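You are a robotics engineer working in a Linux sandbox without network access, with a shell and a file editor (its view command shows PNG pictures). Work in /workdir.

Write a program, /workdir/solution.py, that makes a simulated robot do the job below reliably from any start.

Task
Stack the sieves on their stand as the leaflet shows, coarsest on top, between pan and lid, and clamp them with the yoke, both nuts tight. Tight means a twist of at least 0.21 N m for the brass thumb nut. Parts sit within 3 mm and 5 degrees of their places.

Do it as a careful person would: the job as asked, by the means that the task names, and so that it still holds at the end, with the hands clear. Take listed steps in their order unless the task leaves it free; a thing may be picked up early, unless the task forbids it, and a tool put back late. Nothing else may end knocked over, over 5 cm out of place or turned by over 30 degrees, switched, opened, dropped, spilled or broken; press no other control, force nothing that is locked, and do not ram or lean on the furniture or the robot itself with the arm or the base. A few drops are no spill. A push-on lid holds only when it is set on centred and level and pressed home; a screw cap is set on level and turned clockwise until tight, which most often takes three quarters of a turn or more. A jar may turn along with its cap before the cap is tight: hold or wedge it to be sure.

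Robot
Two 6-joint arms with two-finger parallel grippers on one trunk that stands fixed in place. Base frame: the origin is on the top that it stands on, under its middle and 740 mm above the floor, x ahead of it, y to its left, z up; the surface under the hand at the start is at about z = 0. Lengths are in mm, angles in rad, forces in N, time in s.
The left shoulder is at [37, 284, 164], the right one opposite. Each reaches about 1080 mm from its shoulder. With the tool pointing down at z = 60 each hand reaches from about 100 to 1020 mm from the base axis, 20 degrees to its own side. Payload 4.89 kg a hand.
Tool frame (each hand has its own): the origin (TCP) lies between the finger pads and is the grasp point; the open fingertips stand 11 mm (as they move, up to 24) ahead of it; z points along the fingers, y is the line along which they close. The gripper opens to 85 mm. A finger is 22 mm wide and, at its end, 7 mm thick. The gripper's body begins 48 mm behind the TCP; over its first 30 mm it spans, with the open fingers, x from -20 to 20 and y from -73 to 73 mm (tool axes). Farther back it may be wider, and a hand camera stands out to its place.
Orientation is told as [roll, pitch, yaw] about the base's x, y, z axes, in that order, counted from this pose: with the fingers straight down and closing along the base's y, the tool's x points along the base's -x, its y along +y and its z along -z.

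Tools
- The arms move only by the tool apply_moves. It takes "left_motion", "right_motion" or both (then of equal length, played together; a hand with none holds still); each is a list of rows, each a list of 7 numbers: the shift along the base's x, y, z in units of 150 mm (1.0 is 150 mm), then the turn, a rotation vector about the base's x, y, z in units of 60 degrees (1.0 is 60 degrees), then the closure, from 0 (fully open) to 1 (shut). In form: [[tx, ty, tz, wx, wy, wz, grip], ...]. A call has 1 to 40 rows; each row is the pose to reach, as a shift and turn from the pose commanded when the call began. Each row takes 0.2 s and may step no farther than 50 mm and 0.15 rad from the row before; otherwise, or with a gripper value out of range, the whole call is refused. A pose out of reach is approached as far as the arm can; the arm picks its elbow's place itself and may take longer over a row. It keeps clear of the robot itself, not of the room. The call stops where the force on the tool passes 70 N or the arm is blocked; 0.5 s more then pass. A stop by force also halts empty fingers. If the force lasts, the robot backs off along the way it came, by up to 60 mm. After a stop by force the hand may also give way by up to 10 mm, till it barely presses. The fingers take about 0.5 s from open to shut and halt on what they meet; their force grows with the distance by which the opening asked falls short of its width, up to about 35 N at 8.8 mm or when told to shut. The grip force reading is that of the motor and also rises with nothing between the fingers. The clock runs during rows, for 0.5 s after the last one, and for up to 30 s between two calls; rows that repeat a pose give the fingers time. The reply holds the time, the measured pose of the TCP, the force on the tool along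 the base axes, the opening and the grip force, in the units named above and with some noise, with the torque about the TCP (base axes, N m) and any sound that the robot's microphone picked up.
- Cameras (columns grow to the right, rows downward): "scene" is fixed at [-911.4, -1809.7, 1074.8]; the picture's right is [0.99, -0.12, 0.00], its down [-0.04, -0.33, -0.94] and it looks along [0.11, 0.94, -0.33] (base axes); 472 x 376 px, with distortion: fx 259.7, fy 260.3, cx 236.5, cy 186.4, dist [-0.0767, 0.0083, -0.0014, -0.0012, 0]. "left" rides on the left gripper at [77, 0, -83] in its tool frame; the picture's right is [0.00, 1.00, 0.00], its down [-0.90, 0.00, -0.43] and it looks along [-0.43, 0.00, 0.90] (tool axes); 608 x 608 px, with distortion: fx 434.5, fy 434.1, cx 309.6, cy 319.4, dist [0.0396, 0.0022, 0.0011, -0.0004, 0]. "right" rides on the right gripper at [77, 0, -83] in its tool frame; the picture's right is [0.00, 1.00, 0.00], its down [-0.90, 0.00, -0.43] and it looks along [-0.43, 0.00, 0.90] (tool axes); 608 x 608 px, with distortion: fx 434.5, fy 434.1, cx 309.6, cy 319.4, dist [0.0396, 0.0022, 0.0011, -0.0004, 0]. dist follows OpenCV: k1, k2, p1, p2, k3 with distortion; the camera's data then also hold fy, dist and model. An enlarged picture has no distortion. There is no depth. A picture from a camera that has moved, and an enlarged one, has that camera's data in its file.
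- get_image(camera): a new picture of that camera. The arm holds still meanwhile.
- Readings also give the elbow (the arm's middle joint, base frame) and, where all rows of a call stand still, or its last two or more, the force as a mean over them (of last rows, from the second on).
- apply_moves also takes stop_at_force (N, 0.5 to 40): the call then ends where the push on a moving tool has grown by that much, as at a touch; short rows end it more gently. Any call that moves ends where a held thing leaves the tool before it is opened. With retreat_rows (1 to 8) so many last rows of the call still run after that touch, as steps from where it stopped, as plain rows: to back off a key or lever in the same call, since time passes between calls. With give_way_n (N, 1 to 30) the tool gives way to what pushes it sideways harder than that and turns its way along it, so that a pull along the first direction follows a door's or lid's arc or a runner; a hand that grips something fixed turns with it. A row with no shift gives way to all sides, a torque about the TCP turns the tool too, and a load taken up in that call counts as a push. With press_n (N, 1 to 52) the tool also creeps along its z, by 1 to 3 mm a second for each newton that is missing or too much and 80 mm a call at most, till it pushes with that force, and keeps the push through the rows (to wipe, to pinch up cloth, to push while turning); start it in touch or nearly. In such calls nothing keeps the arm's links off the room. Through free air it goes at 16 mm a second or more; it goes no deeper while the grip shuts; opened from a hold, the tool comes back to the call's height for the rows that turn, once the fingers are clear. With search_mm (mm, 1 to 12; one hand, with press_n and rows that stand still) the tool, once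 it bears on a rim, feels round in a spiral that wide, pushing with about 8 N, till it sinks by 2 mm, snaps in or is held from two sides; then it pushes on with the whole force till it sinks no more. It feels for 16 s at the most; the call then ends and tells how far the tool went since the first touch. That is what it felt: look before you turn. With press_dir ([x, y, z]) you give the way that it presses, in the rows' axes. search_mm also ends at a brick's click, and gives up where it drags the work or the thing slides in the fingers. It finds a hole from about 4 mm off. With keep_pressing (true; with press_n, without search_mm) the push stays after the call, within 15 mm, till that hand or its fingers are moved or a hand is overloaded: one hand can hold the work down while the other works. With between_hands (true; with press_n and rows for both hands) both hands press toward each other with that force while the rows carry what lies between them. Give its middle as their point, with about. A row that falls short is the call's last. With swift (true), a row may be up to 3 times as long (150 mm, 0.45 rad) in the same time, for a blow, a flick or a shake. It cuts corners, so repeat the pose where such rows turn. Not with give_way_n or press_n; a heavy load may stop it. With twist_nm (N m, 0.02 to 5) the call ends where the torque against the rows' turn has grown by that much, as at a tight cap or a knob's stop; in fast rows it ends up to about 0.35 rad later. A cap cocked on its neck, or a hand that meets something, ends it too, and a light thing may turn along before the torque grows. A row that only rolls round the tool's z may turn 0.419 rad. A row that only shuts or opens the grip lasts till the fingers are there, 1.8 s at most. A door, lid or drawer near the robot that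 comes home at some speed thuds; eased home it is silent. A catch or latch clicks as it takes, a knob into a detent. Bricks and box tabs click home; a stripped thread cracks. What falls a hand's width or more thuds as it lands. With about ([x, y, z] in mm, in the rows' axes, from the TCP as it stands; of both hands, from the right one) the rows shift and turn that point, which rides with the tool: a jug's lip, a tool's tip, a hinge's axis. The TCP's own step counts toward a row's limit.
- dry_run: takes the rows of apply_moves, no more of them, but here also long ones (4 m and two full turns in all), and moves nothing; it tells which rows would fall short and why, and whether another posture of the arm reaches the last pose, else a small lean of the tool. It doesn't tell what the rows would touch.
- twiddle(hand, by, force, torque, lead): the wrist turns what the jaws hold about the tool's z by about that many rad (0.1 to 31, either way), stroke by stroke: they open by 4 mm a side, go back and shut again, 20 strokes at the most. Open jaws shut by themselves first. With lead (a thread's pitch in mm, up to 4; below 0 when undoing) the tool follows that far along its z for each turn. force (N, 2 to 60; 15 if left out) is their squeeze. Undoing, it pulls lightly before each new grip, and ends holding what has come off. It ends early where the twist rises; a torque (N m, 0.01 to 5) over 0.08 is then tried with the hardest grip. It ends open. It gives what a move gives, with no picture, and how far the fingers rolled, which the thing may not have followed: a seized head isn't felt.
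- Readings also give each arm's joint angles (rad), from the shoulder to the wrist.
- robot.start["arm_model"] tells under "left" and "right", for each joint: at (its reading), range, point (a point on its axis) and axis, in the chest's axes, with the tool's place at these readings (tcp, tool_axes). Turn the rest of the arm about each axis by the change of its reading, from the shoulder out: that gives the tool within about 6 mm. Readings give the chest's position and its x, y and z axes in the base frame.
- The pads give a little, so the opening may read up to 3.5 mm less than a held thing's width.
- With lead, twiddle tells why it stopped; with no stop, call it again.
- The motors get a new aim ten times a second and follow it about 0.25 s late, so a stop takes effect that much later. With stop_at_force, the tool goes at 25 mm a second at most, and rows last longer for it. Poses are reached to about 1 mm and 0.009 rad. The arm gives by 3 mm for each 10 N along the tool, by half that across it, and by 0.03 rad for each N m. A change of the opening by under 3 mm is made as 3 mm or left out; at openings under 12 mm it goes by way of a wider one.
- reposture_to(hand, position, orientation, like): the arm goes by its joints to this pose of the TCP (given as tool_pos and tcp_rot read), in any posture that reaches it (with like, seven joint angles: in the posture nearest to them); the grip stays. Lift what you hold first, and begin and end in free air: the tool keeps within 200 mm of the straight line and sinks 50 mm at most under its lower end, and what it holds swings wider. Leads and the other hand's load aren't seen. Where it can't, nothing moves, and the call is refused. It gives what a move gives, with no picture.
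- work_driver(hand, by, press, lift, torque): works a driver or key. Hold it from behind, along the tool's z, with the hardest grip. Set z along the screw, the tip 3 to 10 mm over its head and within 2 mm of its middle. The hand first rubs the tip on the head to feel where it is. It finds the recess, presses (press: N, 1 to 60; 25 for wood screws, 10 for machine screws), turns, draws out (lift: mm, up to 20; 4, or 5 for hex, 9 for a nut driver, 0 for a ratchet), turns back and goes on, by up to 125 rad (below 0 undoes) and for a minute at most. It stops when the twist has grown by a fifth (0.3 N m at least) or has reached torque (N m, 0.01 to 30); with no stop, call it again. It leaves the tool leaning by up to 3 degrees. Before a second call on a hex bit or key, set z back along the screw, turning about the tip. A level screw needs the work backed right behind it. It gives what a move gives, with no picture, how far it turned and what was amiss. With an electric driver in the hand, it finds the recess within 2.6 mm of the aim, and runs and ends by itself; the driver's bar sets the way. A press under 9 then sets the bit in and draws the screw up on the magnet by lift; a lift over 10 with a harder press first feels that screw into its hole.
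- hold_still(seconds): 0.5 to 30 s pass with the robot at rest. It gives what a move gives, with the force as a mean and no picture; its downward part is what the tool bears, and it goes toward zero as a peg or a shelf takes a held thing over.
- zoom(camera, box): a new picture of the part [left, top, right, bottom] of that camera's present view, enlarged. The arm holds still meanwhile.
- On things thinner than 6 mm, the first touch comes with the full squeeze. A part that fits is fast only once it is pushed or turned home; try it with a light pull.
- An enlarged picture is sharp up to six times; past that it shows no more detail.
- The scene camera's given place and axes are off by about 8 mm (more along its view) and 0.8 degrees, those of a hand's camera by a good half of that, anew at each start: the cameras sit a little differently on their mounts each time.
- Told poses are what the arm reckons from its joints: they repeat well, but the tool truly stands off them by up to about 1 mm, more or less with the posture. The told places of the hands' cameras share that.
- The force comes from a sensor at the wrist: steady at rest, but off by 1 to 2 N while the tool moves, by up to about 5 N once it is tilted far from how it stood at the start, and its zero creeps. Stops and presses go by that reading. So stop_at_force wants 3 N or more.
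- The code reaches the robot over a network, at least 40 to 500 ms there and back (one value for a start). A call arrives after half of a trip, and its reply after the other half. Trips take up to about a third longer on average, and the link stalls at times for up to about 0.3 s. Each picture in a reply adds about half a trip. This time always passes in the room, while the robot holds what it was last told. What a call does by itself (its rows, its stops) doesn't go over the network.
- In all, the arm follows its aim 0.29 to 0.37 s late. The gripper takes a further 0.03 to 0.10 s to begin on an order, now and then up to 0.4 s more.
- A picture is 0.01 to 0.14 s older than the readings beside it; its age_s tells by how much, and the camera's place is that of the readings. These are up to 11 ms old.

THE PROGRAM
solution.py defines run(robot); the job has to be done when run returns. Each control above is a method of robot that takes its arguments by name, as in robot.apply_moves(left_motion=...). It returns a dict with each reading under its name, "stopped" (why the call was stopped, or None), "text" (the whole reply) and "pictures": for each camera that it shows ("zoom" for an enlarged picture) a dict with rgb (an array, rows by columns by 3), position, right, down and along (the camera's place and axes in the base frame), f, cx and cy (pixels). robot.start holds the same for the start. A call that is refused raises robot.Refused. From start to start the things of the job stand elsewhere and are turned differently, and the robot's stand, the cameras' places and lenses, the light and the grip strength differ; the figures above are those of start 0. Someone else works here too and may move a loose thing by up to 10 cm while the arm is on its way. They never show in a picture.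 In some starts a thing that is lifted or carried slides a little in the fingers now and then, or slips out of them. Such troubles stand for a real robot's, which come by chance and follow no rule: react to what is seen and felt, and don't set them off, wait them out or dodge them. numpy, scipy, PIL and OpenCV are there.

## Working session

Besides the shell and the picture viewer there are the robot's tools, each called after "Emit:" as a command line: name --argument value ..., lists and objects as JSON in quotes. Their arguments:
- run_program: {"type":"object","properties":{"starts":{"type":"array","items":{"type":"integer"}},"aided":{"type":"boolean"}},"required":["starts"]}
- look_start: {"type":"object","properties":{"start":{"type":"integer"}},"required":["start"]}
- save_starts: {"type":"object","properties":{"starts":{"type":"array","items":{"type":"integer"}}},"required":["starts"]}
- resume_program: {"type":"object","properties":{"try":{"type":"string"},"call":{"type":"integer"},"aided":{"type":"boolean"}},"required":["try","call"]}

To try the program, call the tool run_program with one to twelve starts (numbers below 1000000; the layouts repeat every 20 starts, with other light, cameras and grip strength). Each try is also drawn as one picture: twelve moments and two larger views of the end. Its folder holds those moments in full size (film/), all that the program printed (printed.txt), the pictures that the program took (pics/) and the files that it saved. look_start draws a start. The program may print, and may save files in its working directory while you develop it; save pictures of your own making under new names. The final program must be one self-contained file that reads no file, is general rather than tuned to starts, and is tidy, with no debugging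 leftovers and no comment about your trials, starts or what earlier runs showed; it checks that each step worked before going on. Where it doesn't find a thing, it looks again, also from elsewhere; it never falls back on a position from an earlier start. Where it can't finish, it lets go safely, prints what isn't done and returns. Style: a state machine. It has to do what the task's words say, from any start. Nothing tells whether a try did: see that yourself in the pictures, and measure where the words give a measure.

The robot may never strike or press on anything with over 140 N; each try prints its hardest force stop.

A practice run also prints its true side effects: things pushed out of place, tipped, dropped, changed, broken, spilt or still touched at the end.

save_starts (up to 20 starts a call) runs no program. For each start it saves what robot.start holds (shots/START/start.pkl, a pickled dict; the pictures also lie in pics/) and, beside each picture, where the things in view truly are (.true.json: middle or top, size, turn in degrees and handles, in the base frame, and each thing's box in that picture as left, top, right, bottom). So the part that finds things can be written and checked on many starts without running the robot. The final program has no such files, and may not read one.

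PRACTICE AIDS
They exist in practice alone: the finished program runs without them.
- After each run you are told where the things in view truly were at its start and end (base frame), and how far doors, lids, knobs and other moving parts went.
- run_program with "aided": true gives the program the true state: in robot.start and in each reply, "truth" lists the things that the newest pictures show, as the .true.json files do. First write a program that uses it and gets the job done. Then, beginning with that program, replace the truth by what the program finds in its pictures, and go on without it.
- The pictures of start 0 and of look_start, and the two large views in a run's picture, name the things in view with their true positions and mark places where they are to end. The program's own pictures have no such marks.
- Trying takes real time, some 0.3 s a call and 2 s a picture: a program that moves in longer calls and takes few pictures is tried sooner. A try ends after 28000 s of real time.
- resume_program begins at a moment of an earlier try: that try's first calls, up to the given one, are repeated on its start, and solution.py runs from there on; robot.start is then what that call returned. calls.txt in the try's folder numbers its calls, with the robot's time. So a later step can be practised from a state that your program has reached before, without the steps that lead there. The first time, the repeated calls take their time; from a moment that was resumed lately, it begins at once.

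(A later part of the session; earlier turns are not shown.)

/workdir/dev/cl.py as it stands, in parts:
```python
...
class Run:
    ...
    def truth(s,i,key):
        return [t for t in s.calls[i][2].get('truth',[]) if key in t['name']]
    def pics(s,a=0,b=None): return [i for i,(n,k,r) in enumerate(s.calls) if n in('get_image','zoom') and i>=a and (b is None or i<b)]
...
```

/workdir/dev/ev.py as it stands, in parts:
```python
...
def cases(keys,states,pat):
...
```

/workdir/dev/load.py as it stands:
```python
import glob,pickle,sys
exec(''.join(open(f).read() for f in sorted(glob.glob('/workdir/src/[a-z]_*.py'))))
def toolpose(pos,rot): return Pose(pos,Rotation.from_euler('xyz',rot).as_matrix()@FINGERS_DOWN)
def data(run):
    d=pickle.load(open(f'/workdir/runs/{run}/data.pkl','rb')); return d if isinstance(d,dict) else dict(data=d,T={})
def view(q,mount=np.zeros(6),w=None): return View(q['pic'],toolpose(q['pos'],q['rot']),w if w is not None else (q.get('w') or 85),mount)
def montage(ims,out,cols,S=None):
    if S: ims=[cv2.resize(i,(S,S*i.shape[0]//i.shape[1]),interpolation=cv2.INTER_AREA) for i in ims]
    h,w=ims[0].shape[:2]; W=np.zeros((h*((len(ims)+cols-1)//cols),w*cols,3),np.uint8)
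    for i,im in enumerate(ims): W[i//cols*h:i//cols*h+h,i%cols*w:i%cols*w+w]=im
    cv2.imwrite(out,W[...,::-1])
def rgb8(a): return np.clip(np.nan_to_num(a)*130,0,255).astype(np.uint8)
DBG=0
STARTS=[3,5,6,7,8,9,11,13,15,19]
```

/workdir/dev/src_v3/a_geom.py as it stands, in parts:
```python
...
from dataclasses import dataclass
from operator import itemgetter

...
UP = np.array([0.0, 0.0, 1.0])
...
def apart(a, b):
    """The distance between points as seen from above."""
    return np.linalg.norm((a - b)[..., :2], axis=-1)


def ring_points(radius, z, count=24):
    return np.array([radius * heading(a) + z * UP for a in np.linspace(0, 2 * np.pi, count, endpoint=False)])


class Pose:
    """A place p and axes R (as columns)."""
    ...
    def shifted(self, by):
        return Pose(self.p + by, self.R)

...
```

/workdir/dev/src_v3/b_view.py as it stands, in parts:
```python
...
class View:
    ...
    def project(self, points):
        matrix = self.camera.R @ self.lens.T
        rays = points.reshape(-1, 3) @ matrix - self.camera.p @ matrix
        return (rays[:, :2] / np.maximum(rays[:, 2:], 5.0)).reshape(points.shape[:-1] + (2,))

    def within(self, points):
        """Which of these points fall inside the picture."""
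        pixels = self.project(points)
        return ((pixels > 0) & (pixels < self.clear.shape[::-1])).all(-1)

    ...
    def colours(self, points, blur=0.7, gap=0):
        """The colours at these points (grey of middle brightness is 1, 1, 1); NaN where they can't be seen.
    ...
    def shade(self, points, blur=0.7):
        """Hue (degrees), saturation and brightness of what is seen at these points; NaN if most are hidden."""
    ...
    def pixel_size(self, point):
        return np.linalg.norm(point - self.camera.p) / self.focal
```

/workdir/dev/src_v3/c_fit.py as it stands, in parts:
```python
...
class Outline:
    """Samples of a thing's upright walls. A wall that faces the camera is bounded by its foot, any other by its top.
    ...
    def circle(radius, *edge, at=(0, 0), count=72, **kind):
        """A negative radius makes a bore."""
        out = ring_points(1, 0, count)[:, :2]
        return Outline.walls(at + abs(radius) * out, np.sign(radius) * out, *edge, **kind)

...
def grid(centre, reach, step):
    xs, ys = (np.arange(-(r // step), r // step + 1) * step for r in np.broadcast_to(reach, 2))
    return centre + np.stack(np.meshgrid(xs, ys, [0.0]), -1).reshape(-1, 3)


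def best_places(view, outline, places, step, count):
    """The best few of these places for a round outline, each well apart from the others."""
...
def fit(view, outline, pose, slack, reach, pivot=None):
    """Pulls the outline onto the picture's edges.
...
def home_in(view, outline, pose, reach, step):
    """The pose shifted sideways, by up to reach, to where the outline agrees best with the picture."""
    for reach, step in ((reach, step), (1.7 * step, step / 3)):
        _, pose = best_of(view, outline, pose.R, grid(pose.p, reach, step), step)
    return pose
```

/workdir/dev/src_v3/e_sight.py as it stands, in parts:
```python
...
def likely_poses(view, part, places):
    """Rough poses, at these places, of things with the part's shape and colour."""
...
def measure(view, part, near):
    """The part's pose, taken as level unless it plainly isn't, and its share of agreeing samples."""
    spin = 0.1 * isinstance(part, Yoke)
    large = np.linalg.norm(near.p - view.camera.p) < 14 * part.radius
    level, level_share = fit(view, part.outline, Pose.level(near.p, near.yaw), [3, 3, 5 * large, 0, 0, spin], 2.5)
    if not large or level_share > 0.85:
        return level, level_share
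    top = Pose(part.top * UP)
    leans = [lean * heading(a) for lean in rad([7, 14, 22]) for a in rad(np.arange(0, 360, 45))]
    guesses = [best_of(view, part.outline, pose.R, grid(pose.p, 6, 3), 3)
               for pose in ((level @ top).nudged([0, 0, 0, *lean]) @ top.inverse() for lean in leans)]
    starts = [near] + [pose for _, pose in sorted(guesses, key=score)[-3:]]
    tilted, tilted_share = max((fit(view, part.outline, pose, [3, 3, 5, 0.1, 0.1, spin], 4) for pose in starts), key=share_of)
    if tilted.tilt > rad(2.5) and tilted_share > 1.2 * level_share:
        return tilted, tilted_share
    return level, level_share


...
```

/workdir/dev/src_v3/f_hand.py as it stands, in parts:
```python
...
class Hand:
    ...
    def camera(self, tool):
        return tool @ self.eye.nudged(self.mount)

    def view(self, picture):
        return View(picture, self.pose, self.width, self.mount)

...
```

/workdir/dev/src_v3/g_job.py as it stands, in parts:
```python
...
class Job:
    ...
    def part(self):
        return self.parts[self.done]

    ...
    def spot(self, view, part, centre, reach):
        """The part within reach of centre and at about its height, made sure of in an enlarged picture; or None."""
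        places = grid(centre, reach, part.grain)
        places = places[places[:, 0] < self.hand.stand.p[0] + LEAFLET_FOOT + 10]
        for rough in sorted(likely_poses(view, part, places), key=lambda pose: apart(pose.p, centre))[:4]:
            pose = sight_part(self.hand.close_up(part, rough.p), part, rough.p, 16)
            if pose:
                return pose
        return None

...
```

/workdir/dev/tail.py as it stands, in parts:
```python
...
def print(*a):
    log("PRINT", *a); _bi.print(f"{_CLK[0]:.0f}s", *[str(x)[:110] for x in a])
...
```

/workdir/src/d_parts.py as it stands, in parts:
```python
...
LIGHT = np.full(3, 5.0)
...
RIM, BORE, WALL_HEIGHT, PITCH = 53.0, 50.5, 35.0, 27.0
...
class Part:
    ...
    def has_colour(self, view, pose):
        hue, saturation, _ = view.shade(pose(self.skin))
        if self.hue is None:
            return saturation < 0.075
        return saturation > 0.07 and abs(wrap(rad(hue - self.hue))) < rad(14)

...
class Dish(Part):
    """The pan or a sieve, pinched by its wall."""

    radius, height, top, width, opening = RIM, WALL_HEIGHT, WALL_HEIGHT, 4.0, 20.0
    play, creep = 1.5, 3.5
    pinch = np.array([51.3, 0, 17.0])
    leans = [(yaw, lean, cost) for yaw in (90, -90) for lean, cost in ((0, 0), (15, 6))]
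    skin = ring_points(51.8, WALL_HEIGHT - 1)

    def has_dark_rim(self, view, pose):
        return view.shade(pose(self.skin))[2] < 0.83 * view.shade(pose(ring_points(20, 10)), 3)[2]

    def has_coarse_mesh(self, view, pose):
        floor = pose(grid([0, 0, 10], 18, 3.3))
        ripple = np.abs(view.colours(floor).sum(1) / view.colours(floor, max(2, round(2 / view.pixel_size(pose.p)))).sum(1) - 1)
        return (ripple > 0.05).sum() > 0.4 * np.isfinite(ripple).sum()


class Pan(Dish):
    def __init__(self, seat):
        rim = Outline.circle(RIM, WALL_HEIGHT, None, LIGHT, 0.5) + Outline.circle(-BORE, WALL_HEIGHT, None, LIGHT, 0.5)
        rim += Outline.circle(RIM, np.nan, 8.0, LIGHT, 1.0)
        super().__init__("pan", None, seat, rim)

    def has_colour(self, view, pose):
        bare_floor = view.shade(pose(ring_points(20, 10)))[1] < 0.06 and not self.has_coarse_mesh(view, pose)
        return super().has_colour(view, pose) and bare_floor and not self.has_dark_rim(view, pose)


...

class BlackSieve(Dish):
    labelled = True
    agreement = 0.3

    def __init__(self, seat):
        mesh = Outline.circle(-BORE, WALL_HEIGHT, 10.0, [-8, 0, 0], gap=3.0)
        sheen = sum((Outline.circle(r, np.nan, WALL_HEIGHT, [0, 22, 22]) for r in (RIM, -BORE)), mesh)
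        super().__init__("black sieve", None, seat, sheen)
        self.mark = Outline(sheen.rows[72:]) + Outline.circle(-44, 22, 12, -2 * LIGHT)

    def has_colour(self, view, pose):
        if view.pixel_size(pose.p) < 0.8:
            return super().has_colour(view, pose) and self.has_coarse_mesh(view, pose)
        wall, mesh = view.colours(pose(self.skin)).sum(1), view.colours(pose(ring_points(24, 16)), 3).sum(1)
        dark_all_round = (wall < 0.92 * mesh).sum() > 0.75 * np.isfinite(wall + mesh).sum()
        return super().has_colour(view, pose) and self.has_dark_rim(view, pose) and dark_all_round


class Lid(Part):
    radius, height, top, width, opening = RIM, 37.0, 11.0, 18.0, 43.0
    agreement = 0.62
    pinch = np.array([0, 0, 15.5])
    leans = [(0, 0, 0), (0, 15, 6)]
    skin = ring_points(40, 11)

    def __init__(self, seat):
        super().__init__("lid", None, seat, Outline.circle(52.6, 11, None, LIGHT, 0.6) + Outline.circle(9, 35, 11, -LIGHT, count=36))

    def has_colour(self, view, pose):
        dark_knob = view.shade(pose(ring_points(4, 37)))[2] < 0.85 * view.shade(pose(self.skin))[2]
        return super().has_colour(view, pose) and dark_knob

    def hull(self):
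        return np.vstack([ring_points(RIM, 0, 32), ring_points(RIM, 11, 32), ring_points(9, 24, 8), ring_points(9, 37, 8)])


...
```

```bash
cd /workdir && export OMP_NUM_THREADS=1 && python3 - <<'E'
s=open('src/e_sight.py').read()
old=s[s.index("    level, level_share = fit(view, part.outline, Pose.level(near.p"):s.index("    top = Pose(part.top * UP)")]
new='''    level, level_share = fit(view, part.outline, Pose.level(near.p, near.yaw), [3, 3, 5 * large, 0, 0, spin], 2.5)
    if not large or level_share > 0.85:
        return level, level_share
    ray = level(part.top * UP) - view.camera.p
    farther = [level.shifted(ray * drop / -ray[2]) for drop in (-8, 8, 16, 24) if level.p[2] - drop > -6]
    for pose, share in [fit(view, part.outline, pose, [3, 3, 5, 0, 0, spin], 2.5) for pose in farther]:
        if share > 1.1 * level_share:
            level, level_share = pose, share
'''
s=s.replace(old,new)
open('src/e_sight.py','w').write(s)
s=open('src/d_parts.py').read()
s=s.replace("    play, creep = 1.5, 3.5\n","    play, creep = 1.5, 2.0\n").replace("    agreement = 0.3\n","    agreement, creep = 0.3, 3.5\n")
open('src/d_parts.py','w').write(s)
E
time DZ=1 python3 dev/ev.py pan,black,lid,blue,yoke find,read_label 017 | tail -22;  python3 dev/ev.py black approach 016 017
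```

```text
017_start111 74 find pan None tilt 0
017_start111 101 find blue sieve None tilt 0
017_start111 341 read_label black sieve [-2.2 -2.1  8.   0. ] tilt 0
017_start112 73 find pan None tilt 0
017_start113 90 find pan None tilt 0
017_start113 168 find pan None tilt 0
017_start113 186 find pan None tilt 0
017_start113 219 find blue sieve None tilt 0
017_start114 73 find pan None tilt 0
017_start114 126 find blue sieve None tilt 0
017_start115 106 read_label blue sieve None tilt 0
017_start116 100 find blue sieve None tilt 0
017_start116 103 read_label blue sieve None tilt 0
017_start117 75 find pan None tilt 0
017_start117 105 read_label blue sieve None tilt 0
('pan', 'find') 9 / 18 [0.7 0.3 0.1 0. ] [0.6 0.7 0.2 0. ]
('blue sieve', 'find') 7 / 14 [ 0.1  0.3 -0.7  0. ] [1.  1.1 0.3 0. ]
('blue sieve', 'read_label') 10 / 14 [-0.1  1.  -0.8  0. ] [1.1 0.7 0.3 0. ]
('black sieve', 'find') 18 / 18 [-0.9  0.3  0.9  0. ] [0.7 0.8 0.4 0. ]
('black sieve', 'read_label') 21 / 23 [-0.8  0.3  0.8  0. ] [0.7 0.6 0.3 0. ]
('lid', 'find') 14 / 14 [ 0.1 -0.2  0.1  0. ] [0.7 0.8 0.8 0. ]
('yoke', 'find') 13 / 13 [ 0.5 -0.1 -0.5  0. ] [0.7 0.9 0.2 0. ]
016_start101 468 approach black sieve [ 1.2 -1.6  3.7 -0. ] tilt 7
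016_start101 581 approach black sieve [ 4.1  2.9 -3.7  2.3] tilt 7
017_start111 230 approach black sieve [-1.   5.5 10.5  3. ] tilt 0
017_start111 248 approach black sieve [ 1.1  0.4 10.8 10.7] tilt 0
017_start111 269 approach black sieve [ 0.1 -0.7  4.5  0. ] tilt 0
017_start111 345 approach black sieve [-4.5  5.4 10.8  4.9] tilt 0
017_start111 363 approach black sieve [0.7 0.4 3.8 0. ] tilt 0
('black sieve', 'approach') 25 / 32 [-0.2  0.1 -0.1 -0. ] [1.  0.6 0.4 0.3]
real	0m31.586s
user	0m31.314s
sys	0m0.837s
```

```bash
cd /workdir && export OMP_NUM_THREADS=1 && cat > dev/t33.py <<'E'
exec(open('/workdir/dev/ev.py').read().split("if __name__")[0])
# rough stage: is the part among the candidates, and how many others are there
rng=np.random.default_rng(0); E={}
for R,i,n,part,tp,t in cases(sys.argv[1].split(','),['find'],sys.argv[2:]):
    if R.calls[i][0]=='zoom' or tp[2]>12: continue
    v=R.nview(i)
    if not v.within(tp): continue
    c=tp*[1,1,0]+part.rest*UP+rng.uniform(-60,60,3)*[1,1,0]
    L=sorted(likely_poses(v,part,grid(c,220,part.grain)),key=lambda p:apart(p.p,c))
    k=[j for j,p in enumerate(L) if apart(p.p,tp)<14]
    if not k or k[0]>3: print(R.name,i,part.name,k,len(L),t['tilt'])
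    E.setdefault(part.name,[]).append([bool(k) and k[0]<4,len(L)])
for k,e in E.items(): print(k,len(e),np.sum(e,0))
E
time python3 dev/t33.py pan,sieve,lid,yoke,nut 016 017
```

```text
016_start100 332 first nut [4] 5 0
016_start102 274 yoke [4] 5 0
017_start106 220 black sieve [] 0 0
017_start111 216 black sieve [] 0 0
017_start111 234 black sieve [] 0 0
017_start111 252 black sieve [] 0 0
017_start111 255 black sieve [] 0 0
017_start111 325 black sieve [] 0 0
017_start111 349 black sieve [] 0 0
017_start113 360 black sieve [] 0 0
017_start116 231 black sieve [] 0 0
017_start117 229 black sieve [] 0 0
017_start117 232 black sieve [] 0 0
017_start117 239 black sieve [] 0 0
pan 23 [23 29]
blue sieve 19 [19 19]
green sieve 20 [20 20]
yellow sieve 19 [19 22]
red sieve 18 [18 19]
black sieve 33 [21 22]
lid 19 [19 95]
yoke 21 [20 81]
first nut 20 [19 74]
second nut 26 [26 42]
real	0m56.863s
user	0m57.294s
sys	0m1.116s
```

```bash
cd /workdir && export OMP_NUM_THREADS=1 && cat > dev/t34.py <<'E'
exec(open('/workdir/dev/ev.py').read().split("if __name__")[0])
rng=np.random.default_rng(0); ims=[]
for R,i,n,part,tp,t in cases(['black'],['find'],['016','017']):
    if R.calls[i][0]=='zoom' or tp[2]>12: continue
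    v=R.nview(i)
    if not v.within(tp): continue
    c=tp*[1,1,0]+part.rest*UP+rng.uniform(-60,60,3)*[1,1,0]
    L=list(best_places(v,part.mark,grid(c,220,4),4,8)); k=[j for j,p in enumerate(L) if apart(p,tp)<14]
    out=[]
    for ol in (part.outline,part.mark):
      for j in k[:1]:
        pose=home_in(v,ol,Pose(L[j]),12,2.5)
        wall, mesh = v.colours(pose(part.skin)).sum(1), v.colours(pose(ring_points(24, 16)), 3).sum(1)
        out.append((np.round(apart(pose.p,tp)).item(),part.has_colour(v,pose).item(),round(float(v.shade(pose(part.skin))[2]/v.shade(pose(ring_points(20, 10)), 3)[2]),2),round(float((wall < 0.92 * mesh).mean()),2)))
    print(R.name,i,round(v.pixel_size(tp),2),k,out)
    if len(ims)<12 and R.name[-3:] in('106','111','113','116','117') and i<365:
        u=v.project(tp+20*UP).astype(int); ims.append(cv2.resize(rgb8(np.pad(v.image,((100,100),(100,100),(0,0)))[u[1]:u[1]+200,u[0]:u[0]+200]),(400,400)))
montage(ims,'pics/m.png',4)
E
python3 dev/t34.py
```

```text
016_start100 237 0.92 [0] [(1.0, True, 0.71, 1.0), (2.0, True, 0.72, 1.0)]
016_start101 236 0.92 [0] [(1.0, True, 0.75, 1.0), (0.0, True, 0.78, 1.0)]
016_start101 248 0.96 [0] [(1.0, True, 0.71, 1.0), (1.0, True, 0.71, 1.0)]
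016_start101 252 0.92 [0] [(1.0, True, 0.74, 1.0), (1.0, True, 0.74, 1.0)]
016_start101 279 0.92 [0] [(1.0, True, 0.74, 1.0), (1.0, True, 0.78, 1.0)]
016_start102 218 0.93 [0] [(1.0, True, 0.72, 1.0), (2.0, True, 0.77, 1.0)]
016_start104 228 0.9 [0] [(1.0, True, 0.78, 1.0), (1.0, True, 0.78, 1.0)]
016_start105 321 0.91 [0] [(1.0, True, 0.72, 1.0), (1.0, True, 0.76, 1.0)]
016_start105 345 0.9 [0] [(1.0, True, 0.73, 1.0), (2.0, True, 0.76, 1.0)]
016_start109 252 0.92 [0] [(1.0, True, 0.71, 1.0), (7.0, True, 0.73, 0.83)]
016_start109 292 0.92 [0] [(1.0, True, 0.72, 1.0), (8.0, True, 0.71, 0.83)]
017_start103 251 0.93 [0] [(3.0, True, 0.71, 1.0), (2.0, True, 0.74, 1.0)]
017_start106 220 0.91 [0] [(9.0, False, 0.86, 0.58), (7.0, False, 0.79, 0.67)]
017_start107 225 0.91 [0] [(1.0, True, 0.74, 1.0), (1.0, True, 0.74, 1.0)]
017_start108 234 0.91 [0] [(2.0, True, 0.81, 1.0), (2.0, True, 0.81, 1.0)]
017_start110 291 0.92 [0] [(1.0, True, 0.74, 1.0), (1.0, True, 0.74, 1.0)]
017_start110 315 0.92 [0] [(1.0, True, 0.74, 1.0), (1.0, True, 0.74, 1.0)]
017_start111 216 0.92 [0] [(8.0, False, 0.84, 0.58), (1.0, True, 0.73, 1.0)]
017_start111 234 0.92 [0] [(7.0, False, 0.8, 0.62), (4.0, False, 0.73, 0.75)]
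017_start111 252 0.92 [0] [(7.0, False, 0.81, 0.62), (5.0, False, 0.75, 0.71)]
017_start111 255 0.89 [0] [(9.0, False, 0.76, 0.67), (6.0, True, 0.73, 0.92)]
017_start111 325 0.91 [0] [(7.0, False, 0.78, 0.62), (5.0, False, 0.72, 0.75)]
017_start111 349 0.92 [0] [(7.0, False, 0.83, 0.62), (0.0, True, 0.71, 1.0)]
017_start112 240 0.93 [0] [(1.0, True, 0.74, 1.0), (2.0, True, 0.76, 1.0)]
017_start113 360 0.93 [0] [(1.0, False, 0.85, 0.67), (1.0, False, 0.85, 0.67)]
017_start113 365 0.91 [0] [(1.0, True, 0.79, 0.96), (0.0, True, 0.79, 0.79)]
017_start114 250 0.91 [0] [(1.0, True, 0.76, 1.0), (1.0, True, 0.78, 0.96)]
017_start115 254 0.91 [0] [(1.0, True, 0.72, 1.0), (2.0, True, 0.75, 1.0)]
017_start116 231 0.93 [0] [(7.0, False, 0.82, 0.67), (2.0, True, 0.74, 1.0)]
017_start117 229 0.92 [0] [(6.0, False, 0.76, 0.75), (5.0, True, 0.72, 0.79)]
017_start117 232 0.89 [0] [(9.0, False, 0.79, 0.67), (5.0, True, 0.73, 1.0)]
017_start117 235 1.01 [0] [(2.0, True, 0.75, 0.96), (2.0, True, 0.72, 1.0)]
017_start117 239 0.92 [0] [(8.0, False, 0.83, 0.71), (5.0, True, 0.74, 0.79)]
```

View /workdir/pics/m.png

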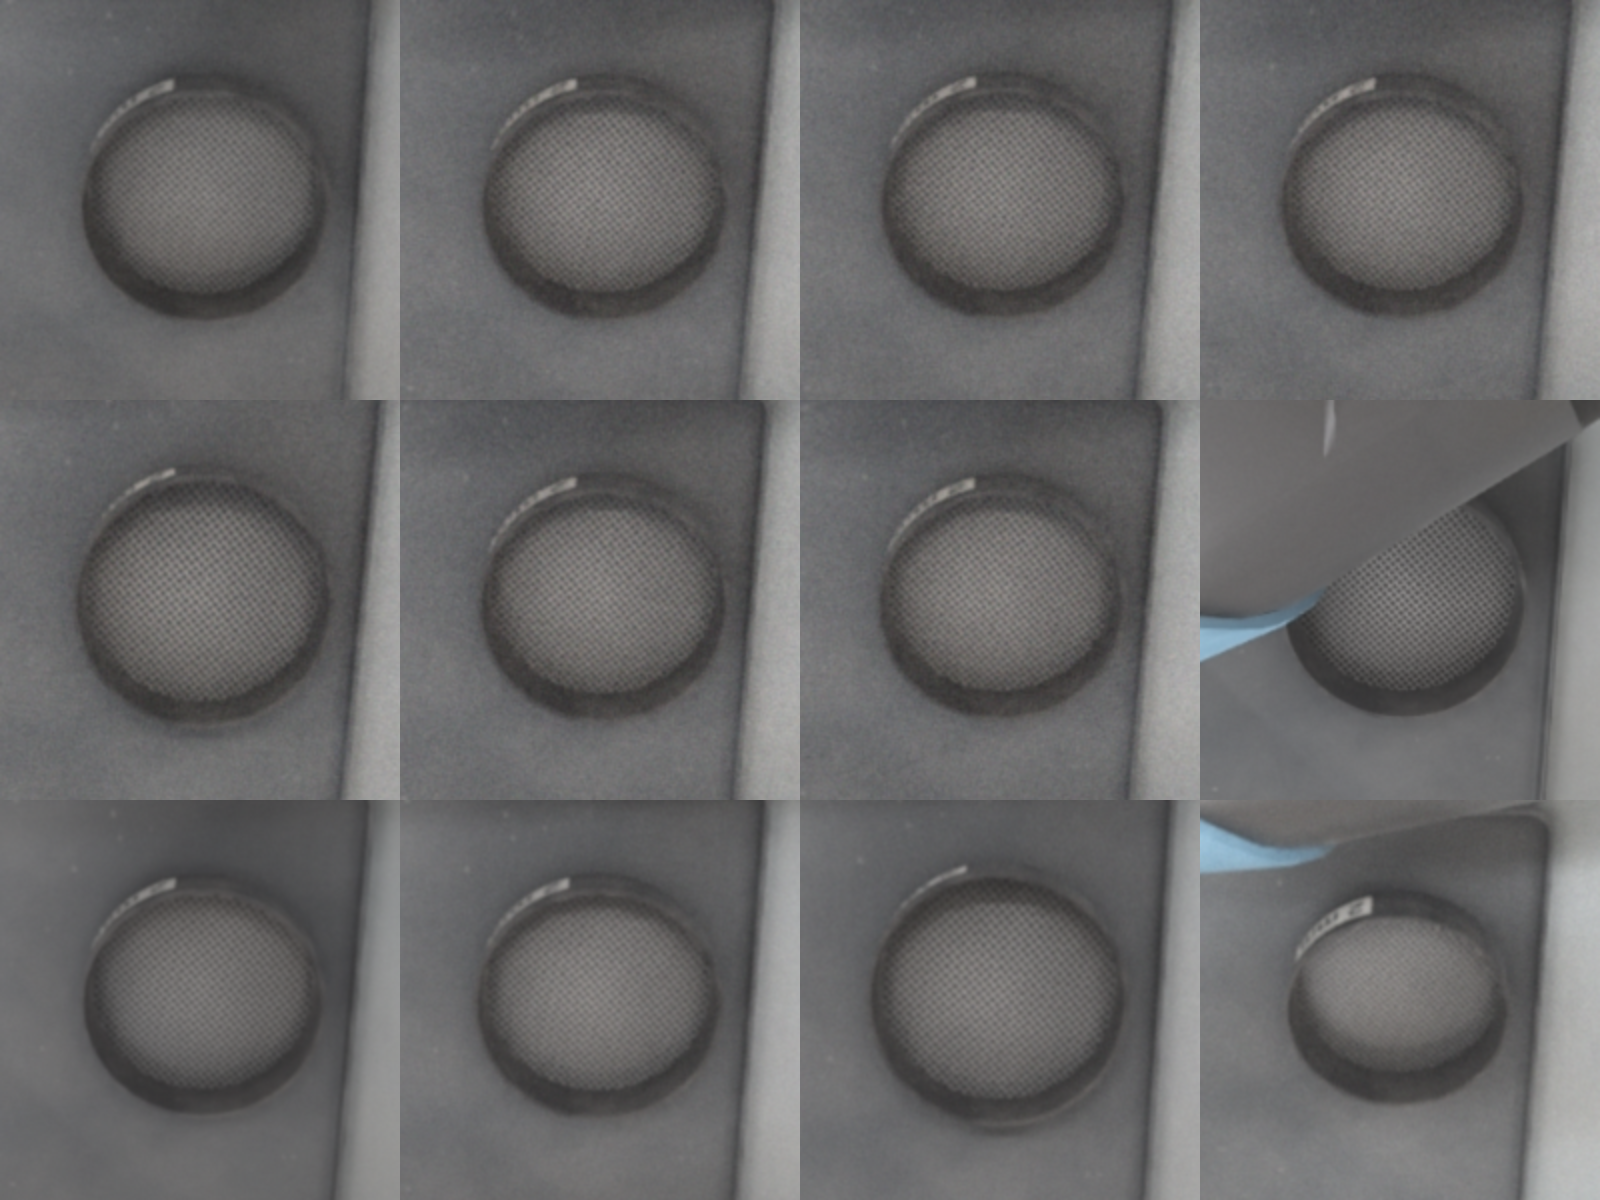

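```bash
cd /workdir && export OMP_NUM_THREADS=1 && python3 - <<'E'
s=open('src/d_parts.py').read()
s=s.replace('''    def has_dark_rim(self, view, pose):
        return view.shade(pose(self.skin))[2] < 0.83 * view.shade(pose(ring_points(20, 10)), 3)[2]
''','''    def rim_brightness(self, view, pose):
        """How bright the rim is against the floor."""
        return view.shade(pose(self.skin))[2] / view.shade(pose(ring_points(20, 10)), 3)[2]
''')
s=s.replace("and bare_floor and not self.has_dark_rim(view, pose)","and bare_floor and self.rim_brightness(view, pose) > 0.83")
old=s[s.index("class BlackSieve"):s.index("class Lid")]
new='''class BlackSieve(Dish):
    """Its wall hardly stands out from a grey tray, so it is known by its mesh and the sheen on its rim."""

    labelled = True
    agreement, creep = 0.3, 3.5

    def __init__(self, seat):
        mesh = Outline.circle(-BORE, WALL_HEIGHT, 10.0, [-8, 0, 0], gap=3.0)
        outer, inner = (Outline.circle(radius, np.nan, WALL_HEIGHT, [0, 22, 22]) for radius in (RIM, -BORE))
        super().__init__("black sieve", None, seat, mesh + outer + inner)
        self.mark = outer + inner + Outline.circle(-44, 22, 12, -2 * LIGHT)

    def has_colour(self, view, pose):
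        near = view.pixel_size(pose.p) < 0.8
        return super().has_colour(view, pose) and (
            self.has_coarse_mesh(view, pose) if near else self.rim_brightness(view, pose) < 0.92)


'''
s=s.replace(old,new)
s=s.replace('''        rim = Outline.circle(RIM, WALL_HEIGHT, None, LIGHT, 0.5) + Outline.circle(-BORE, WALL_HEIGHT, None, LIGHT, 0.5)
        rim += Outline.circle(RIM, np.nan, 8.0, LIGHT, 1.0)
        super().__init__("pan", None, seat, rim)
''','''        outer, inner = (Outline.circle(radius, WALL_HEIGHT, None, LIGHT, 0.5) for radius in (RIM, -BORE))
        super().__init__("pan", None, seat, outer + inner + Outline.circle(RIM, np.nan, 8.0, LIGHT, 1.0))
        self.mark = outer + inner
''')
open('src/d_parts.py','w').write(s)
s=open('src/g_job.py').read()
s=s.replace("sorted(likely_poses(view, part, places), key=lambda pose: apart(pose.p, centre))[:4]:","sorted(islice(likely_poses(view, part, places), 4), key=lambda pose: apart(pose.p, centre)):")
open('src/g_job.py','w').write(s)
s=open('src/a_geom.py').read()
s=s.replace("from operator import","from itertools import islice\nfrom operator import")
open('src/a_geom.py','w').write(s)
s=open('dev/t33.py').read()
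s=s.replace("sorted(likely_poses(v,part,grid(c,220,part.grain)),","sorted(islice(likely_poses(v,part,grid(c,220,part.grain)),4),")
open('dev/t33.py','w').write(s)
E
python3 dev/t33.py pan,black,lid,yoke,nut 016 017; python3 dev/ev.py pan,black find,inspect,read_label 016 017 | tail
```

```text
pan 23 [23 26]
black sieve 33 [33 81]
lid 19 [19 72]
yoke 21 [21 76]
first nut 20 [20 67]
second nut 26 [26 39]
016_start101 418 read_label black sieve [ -0.9  13.1 -16.7  -7. ] tilt 7
016_start101 421 read_label black sieve [ 5.   0.3  7.  -1. ] tilt 7
016_start101 527 read_label black sieve [ 1.7  3.2 -1.   1.2] tilt 7
016_start101 530 read_label black sieve [ 6.   0.3  7.4 -0.6] tilt 7
016_start105 97 inspect pan [ 3.1 -1.1  1.7 19.7] tilt 2
('pan', 'find') 26 / 26 [ 0.4  0.2 -0.1 -0.1] [0.8 1.  0.3 0.4]
('pan', 'inspect') 18 / 19 [ 0.3 -0.1  0.3 -0.3] [0.9 0.8 0.4 0.7]
('black sieve', 'find') 48 / 52 [ 0.   0.4  0.7 -0. ] [1.  0.7 0.6 0.2]
('black sieve', 'read_label') 50 / 55 [ 0.   0.3  0.7 -0.1] [1.  0.8 0.5 0.3]
('black sieve', 'inspect') 21 / 21 [-0.4  0.1  0.3  0. ] [1.1 0.8 0.3 0.1]
```

```bash
cd /workdir && export OMP_NUM_THREADS=1 && cat > dev/t35.py <<'E'
exec(open('/workdir/dev/cl.py').read())
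R=Run('016_start109'); ims=[]
for i in R.pics(425,535):
    t=R.truth(i,'nut'); print(i,R.calls[i][0],R.notes[i]['state'],[(x['centre'],x['tilt'],x['yaw']) for x in t])
for i in (449,477,498,502,506,528): ims.append(rgb8(R.nview(i).image))
montage(ims,'pics/m.png',3,608)
print(R.truth(449,'nut'))
E
python3 dev/t35.py
```

```text
428 get_image run_down [([315.0, -118.0, 217.0], 0, -51.0), ([327.0, -404.0, 12.0], 0, 90.0)]
432 get_image find [([315.0, -118.0, 217.0], 0, -51.0), ([327.0, -404.0, 12.0], 0, 90.0)]
433 zoom find [([315.0, -118.0, 217.0], 0, -51.0), ([327.0, -404.0, 12.0], 0, 90.0)]
437 get_image approach [([315.0, -118.0, 217.0], 0, -51.0), ([327.0, -404.0, 12.0], 0, 90.0)]
441 get_image grip [([315.0, -118.0, 217.0], 0, -51.0), ([327.0, -405.0, 12.0], 0, 90.0)]
448 get_image find [([315.0, -118.0, 217.0], 0, -51.0), ([395.0, -521.0, 8.0], 180, 139.0)]
449 zoom find [([315.0, -118.0, 217.0], 0, -51.0), ([395.0, -521.0, 8.0], 180, 139.0)]
450 zoom find [([315.0, -118.0, 217.0], 0, -51.0), ([395.0, -521.0, 8.0], 180, 139.0)]
453 get_image find [([315.0, -118.0, 217.0], 0, -51.0), ([395.0, -521.0, 8.0], 180, 139.0)]
454 zoom find [([315.0, -118.0, 217.0], 0, -51.0), ([395.0, -521.0, 8.0], 180, 139.0)]
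455 zoom find [([315.0, -118.0, 217.0], 0, -51.0), ([395.0, -521.0, 8.0], 180, 139.0)]
458 get_image find [([315.0, -118.0, 217.0], 0, -51.0), ([395.0, -521.0, 8.0], 180, 139.0)]
459 zoom find [([315.0, -118.0, 217.0], 0, -51.0), ([395.0, -521.0, 8.0], 180, 139.0)]
460 zoom find [([315.0, -118.0, 217.0], 0, -51.0), ([395.0, -521.0, 8.0], 180, 139.0)]
461 zoom find [([315.0, -118.0, 217.0], 0, -51.0), ([395.0, -521.0, 8.0], 180, 139.0)]
462 zoom find [([315.0, -118.0, 217.0], 0, -51.0), ([395.0, -521.0, 8.0], 180, 139.0)]
463 zoom find [([315.0, -118.0, 217.0], 0, -51.0), ([395.0, -521.0, 8.0], 180, 139.0)]
466 get_image find [([315.0, -118.0, 217.0], 0, -51.0), ([395.0, -521.0, 8.0], 180, 139.0)]
467 zoom find [([315.0, -118.0, 217.0], 0, -51.0), ([395.0, -521.0, 8.0], 180, 139.0)]
468 zoom find [([315.0, -118.0, 217.0], 0, -51.0), ([395.0, -521.0, 8.0], 180, 139.0)]
471 get_image find [([315.0, -118.0, 217.0], 0, -51.0), ([395.0, -521.0, 8.0], 180, 139.0)]
472 zoom find [([315.0, -118.0, 217.0], 0, -51.0), ([395.0, -521.0, 8.0], 180, 139.0)]
473 zoom find [([315.0, -118.0, 217.0], 0, -51.0), ([395.0, -521.0, 8.0], 180, 139.0)]
476 get_image find [([315.0, -118.0, 217.0], 0, -51.0), ([395.0, -521.0, 8.0], 180, 139.0)]
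477 zoom find [([315.0, -118.0, 217.0], 0, -51.0), ([395.0, -521.0, 8.0], 180, 139.0)]
478 zoom find [([315.0, -118.0, 217.0], 0, -51.0), ([395.0, -521.0, 8.0], 180, 139.0)]
486 get_image find [([315.0, -118.0, 217.0], 0, -51.0), ([395.0, -521.0, 8.0], 180, 139.0)]
487 zoom find [([315.0, -118.0, 217.0], 0, -51.0), ([395.0, -521.0, 8.0], 180, 139.0)]
488 zoom find [([315.0, -118.0, 217.0], 0, -51.0), ([395.0, -521.0, 8.0], 180, 139.0)]
489 zoom find [([315.0, -118.0, 217.0], 0, -51.0), ([395.0, -521.0, 8.0], 180, 139.0)]
490 zoom find [([315.0, -118.0, 217.0], 0, -51.0), ([395.0, -521.0, 8.0], 180, 139.0)]
491 zoom find [([315.0, -118.0, 217.0], 0, -51.0), ([395.0, -521.0, 8.0], 180, 139.0)]
492 zoom find [([315.0, -118.0, 217.0], 0, -51.0), ([395.0, -521.0, 8.0], 180, 139.0)]
493 zoom find [([315.0, -118.0, 217.0], 0, -51.0), ([395.0, -521.0, 8.0], 180, 139.0)]
494 zoom find [([315.0, -118.0, 217.0], 0, -51.0), ([395.0, -521.0, 8.0], 180, 139.0)]
497 get_image find [([315.0, -118.0, 217.0], 0, -51.0), ([395.0, -521.0, 8.0], 180, 139.0)]
498 zoom find [([315.0, -118.0, 217.0], 0, -51.0), ([395.0, -521.0, 8.0], 180, 139.0)]
501 get_image find [([315.0, -118.0, 217.0], 0, -51.0), ([395.0, -521.0, 8.0], 180, 139.0)]
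502 zoom find [([315.0, -118.0, 217.0], 0, -51.0), ([395.0, -521.0, 8.0], 180, 139.0)]
506 get_image approach [([315.0, -118.0, 217.0], 0, -51.0), ([395.0, -521.0, 8.0], 180, 139.0)]
510 get_image grip [([315.0, -118.0, 217.0], 0, -51.0), ([395.0, -521.0, 8.0], 180, 138.0)]
514 get_image carry [([315.0, -118.0, 217.0], 0, -51.0), ([315.0, 26.0, 276.0], 180, -174.0)]
516 zoom aim [([315.0, -118.0, 217.0], 0, -51.0), ([397.0, 26.0, 249.0], 180, -174.0)]
518 get_image aim [([315.0, -118.0, 217.0], 0, -51.0), ([316.0, 26.0, 247.0], 179, -173.0)]
528 get_image run_down [([315.0, -118.0, 217.0], 0, -51.0), ([316.0, 25.0, 216.0], 180, -179.0)]
[{'name': 'brass thumb nut', 'centre': [315.0, -118.0, 217.0], 'size': [28.0, 27.0, 16.0], 'yaw': -51.0, 'tilt': 0, 'foot_top_z': [209.0, 225.0]}, {'name': 'brass thumb nut', 'centre': [395.0, -521.0, 8.0], 'size': [28.0, 27.0, 16.0], 'yaw': 139.0, 'tilt': 180, 'foot_top_z': [0.0, 16.0]}]
```

View /workdir/pics/m.png

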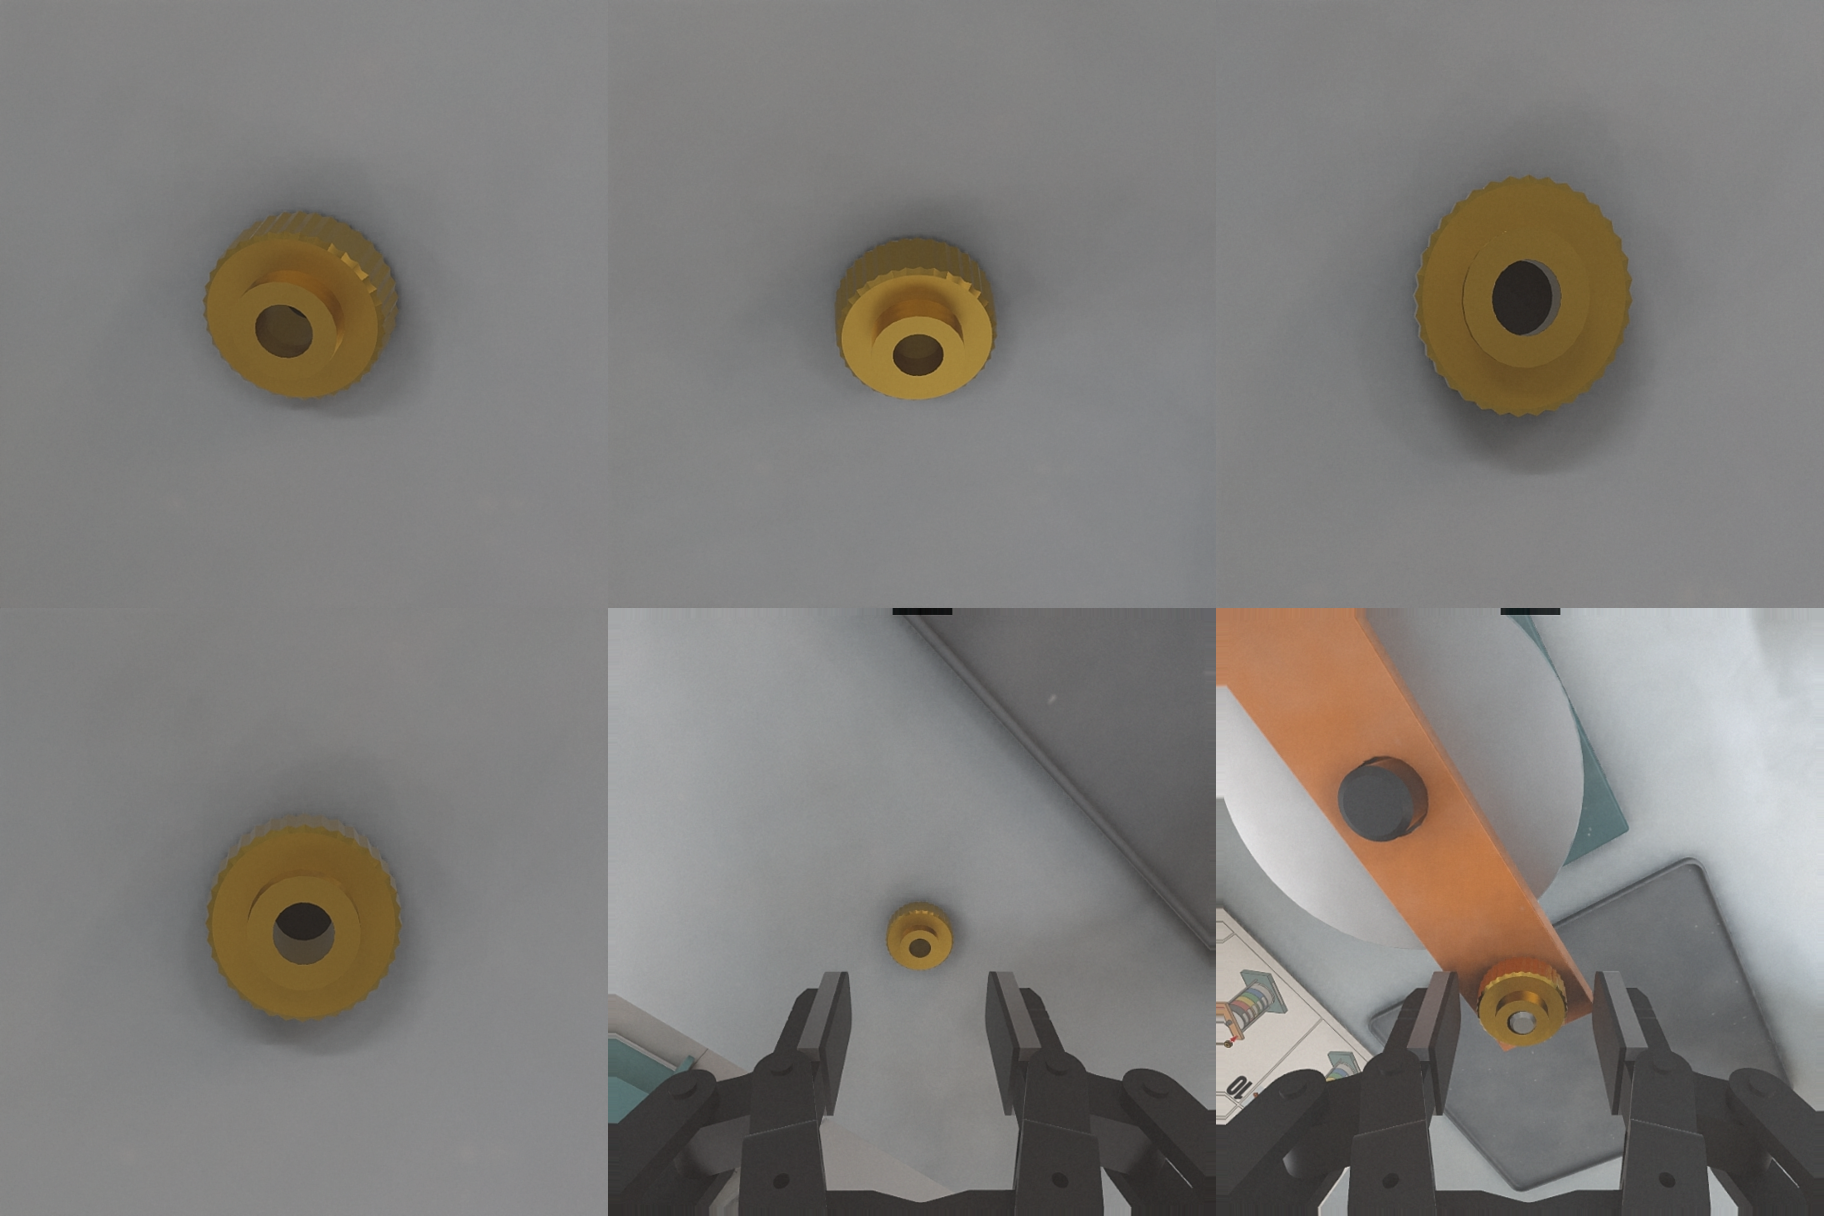

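```bash
cd /workdir && export OMP_NUM_THREADS=1 && grep -H "held thing left the tool" runs/01[3-7]*/log.txt | grep apply_moves | sed 's/runs.//; s/.log.txt//; s/apply_moves.*stopped in/ /; s/the held thing.*measured one//' | cut -c1-170; for r in runs/01[3-7]*; do grep -H -A1 "held thing left the tool" $r/log.txt | grep " CARRY\| AIM\| SET_A" | sed 's/runs.//; s/.log.txt//; s/held.* T / T /' | cut -c1-140; done; ls -d runs/01[3-7]* | wc -l
```

```text
014_start21: 387.0 #251      row 5 (left hand):  [246.0, 162.8, 209.7] F [-0.6, -0.1, 0.2] w 0.0 []
014_start22: 256.8 #208      row 4 (left hand):  [313.8, 398.4, 70.6] F [0.0, 0.1, -0.4] w 0.0 []
016_start109: 750.0 #444      row 7 (right hand):  [324.1, -404.5, 249.9] F [1.4, -0.4, 0.4] w 0.0 ['heard: thud']
017_start103: 436.9 #325      row 4 (right hand):  [461.5, -383.1, 74.4] F [0.7, 0.2, -0.7] w 0.0 []
017_start103: 501.0 #372      row 6 (right hand):  [233.8, -310.6, 214.5] F [-1.9, 0.6, -0.4] w 0.0 ['heard: thud']
017_start113:  79.6 #85      row 4 (right hand):  [242.2, -158.2, 75.2] F [-0.4, -0.3, 0.1] w 0.0 []
017_start113: 193.1 #181      row 4 (right hand):  [320.7, -160.4, 75.7] F [-1.0, -0.7, 0.2] w 0.0 []
017_start113: 294.3 #262      row 4 (right hand):  [361.6, -184.8, 75.2] F [-0.1, -0.3, 0.0] w 0.0 []
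014_start21- 387.0 #251 CARRY yellow sieve  T [([270.0, 164.0, 22.0], -88.0, 0)] cpu 0.0
014_start22- 256.8 #208 CARRY black sieve  T [([301.0, 350.0, 22.0], -47.0, 0)] cpu 0.0
016_start109- 750.0 #444 CARRY second nut  T [([315.0, -118.0, 217.0], -51.0, 0), ([396.0, -522.0, 10.0], 140.0, 171)] cpu 0.0
017_start103- 436.9 #325 CARRY lid  T [([462.0, -384.0, 23.0], -90.0, 0)] cpu 0.0
017_start103- 501.0 #372 CARRY yoke  T [([236.0, -314.0, 17.0], -93.0, 0)] cpu 0.0
017_start113-  79.6 #85 CARRY pan  T [([276.0, -194.0, 22.0], -89.0, 0)] cpu 0.0
017_start113- 193.1 #181 CARRY pan  T [([279.0, -189.0, 22.0], -89.0, 0)] cpu 0.0
017_start113- 294.3 #262 CARRY green sieve  T [([407.0, -196.0, 22.0], -102.0, 0)] cpu 0.0
31grep: runs/013_start11/log.txt: No such file or directory
grep: runs/013_start13/log.txt: No such file or directory
grep: runs/013_start15/log.txt: No such file or directory
grep: runs/013_start19/log.txt: No such file or directory
grep: runs/013_start3/log.txt: No such file or directory
grep: runs/013_start5/log.txt: No such file or directory
grep: runs/013_start6/log.txt: No such file or directory
grep: runs/013_start7/log.txt: No such file or directory
grep: runs/013_start8/log.txt: No such file or directory
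grep: runs/013_start9/log.txt: No such file or directory
```

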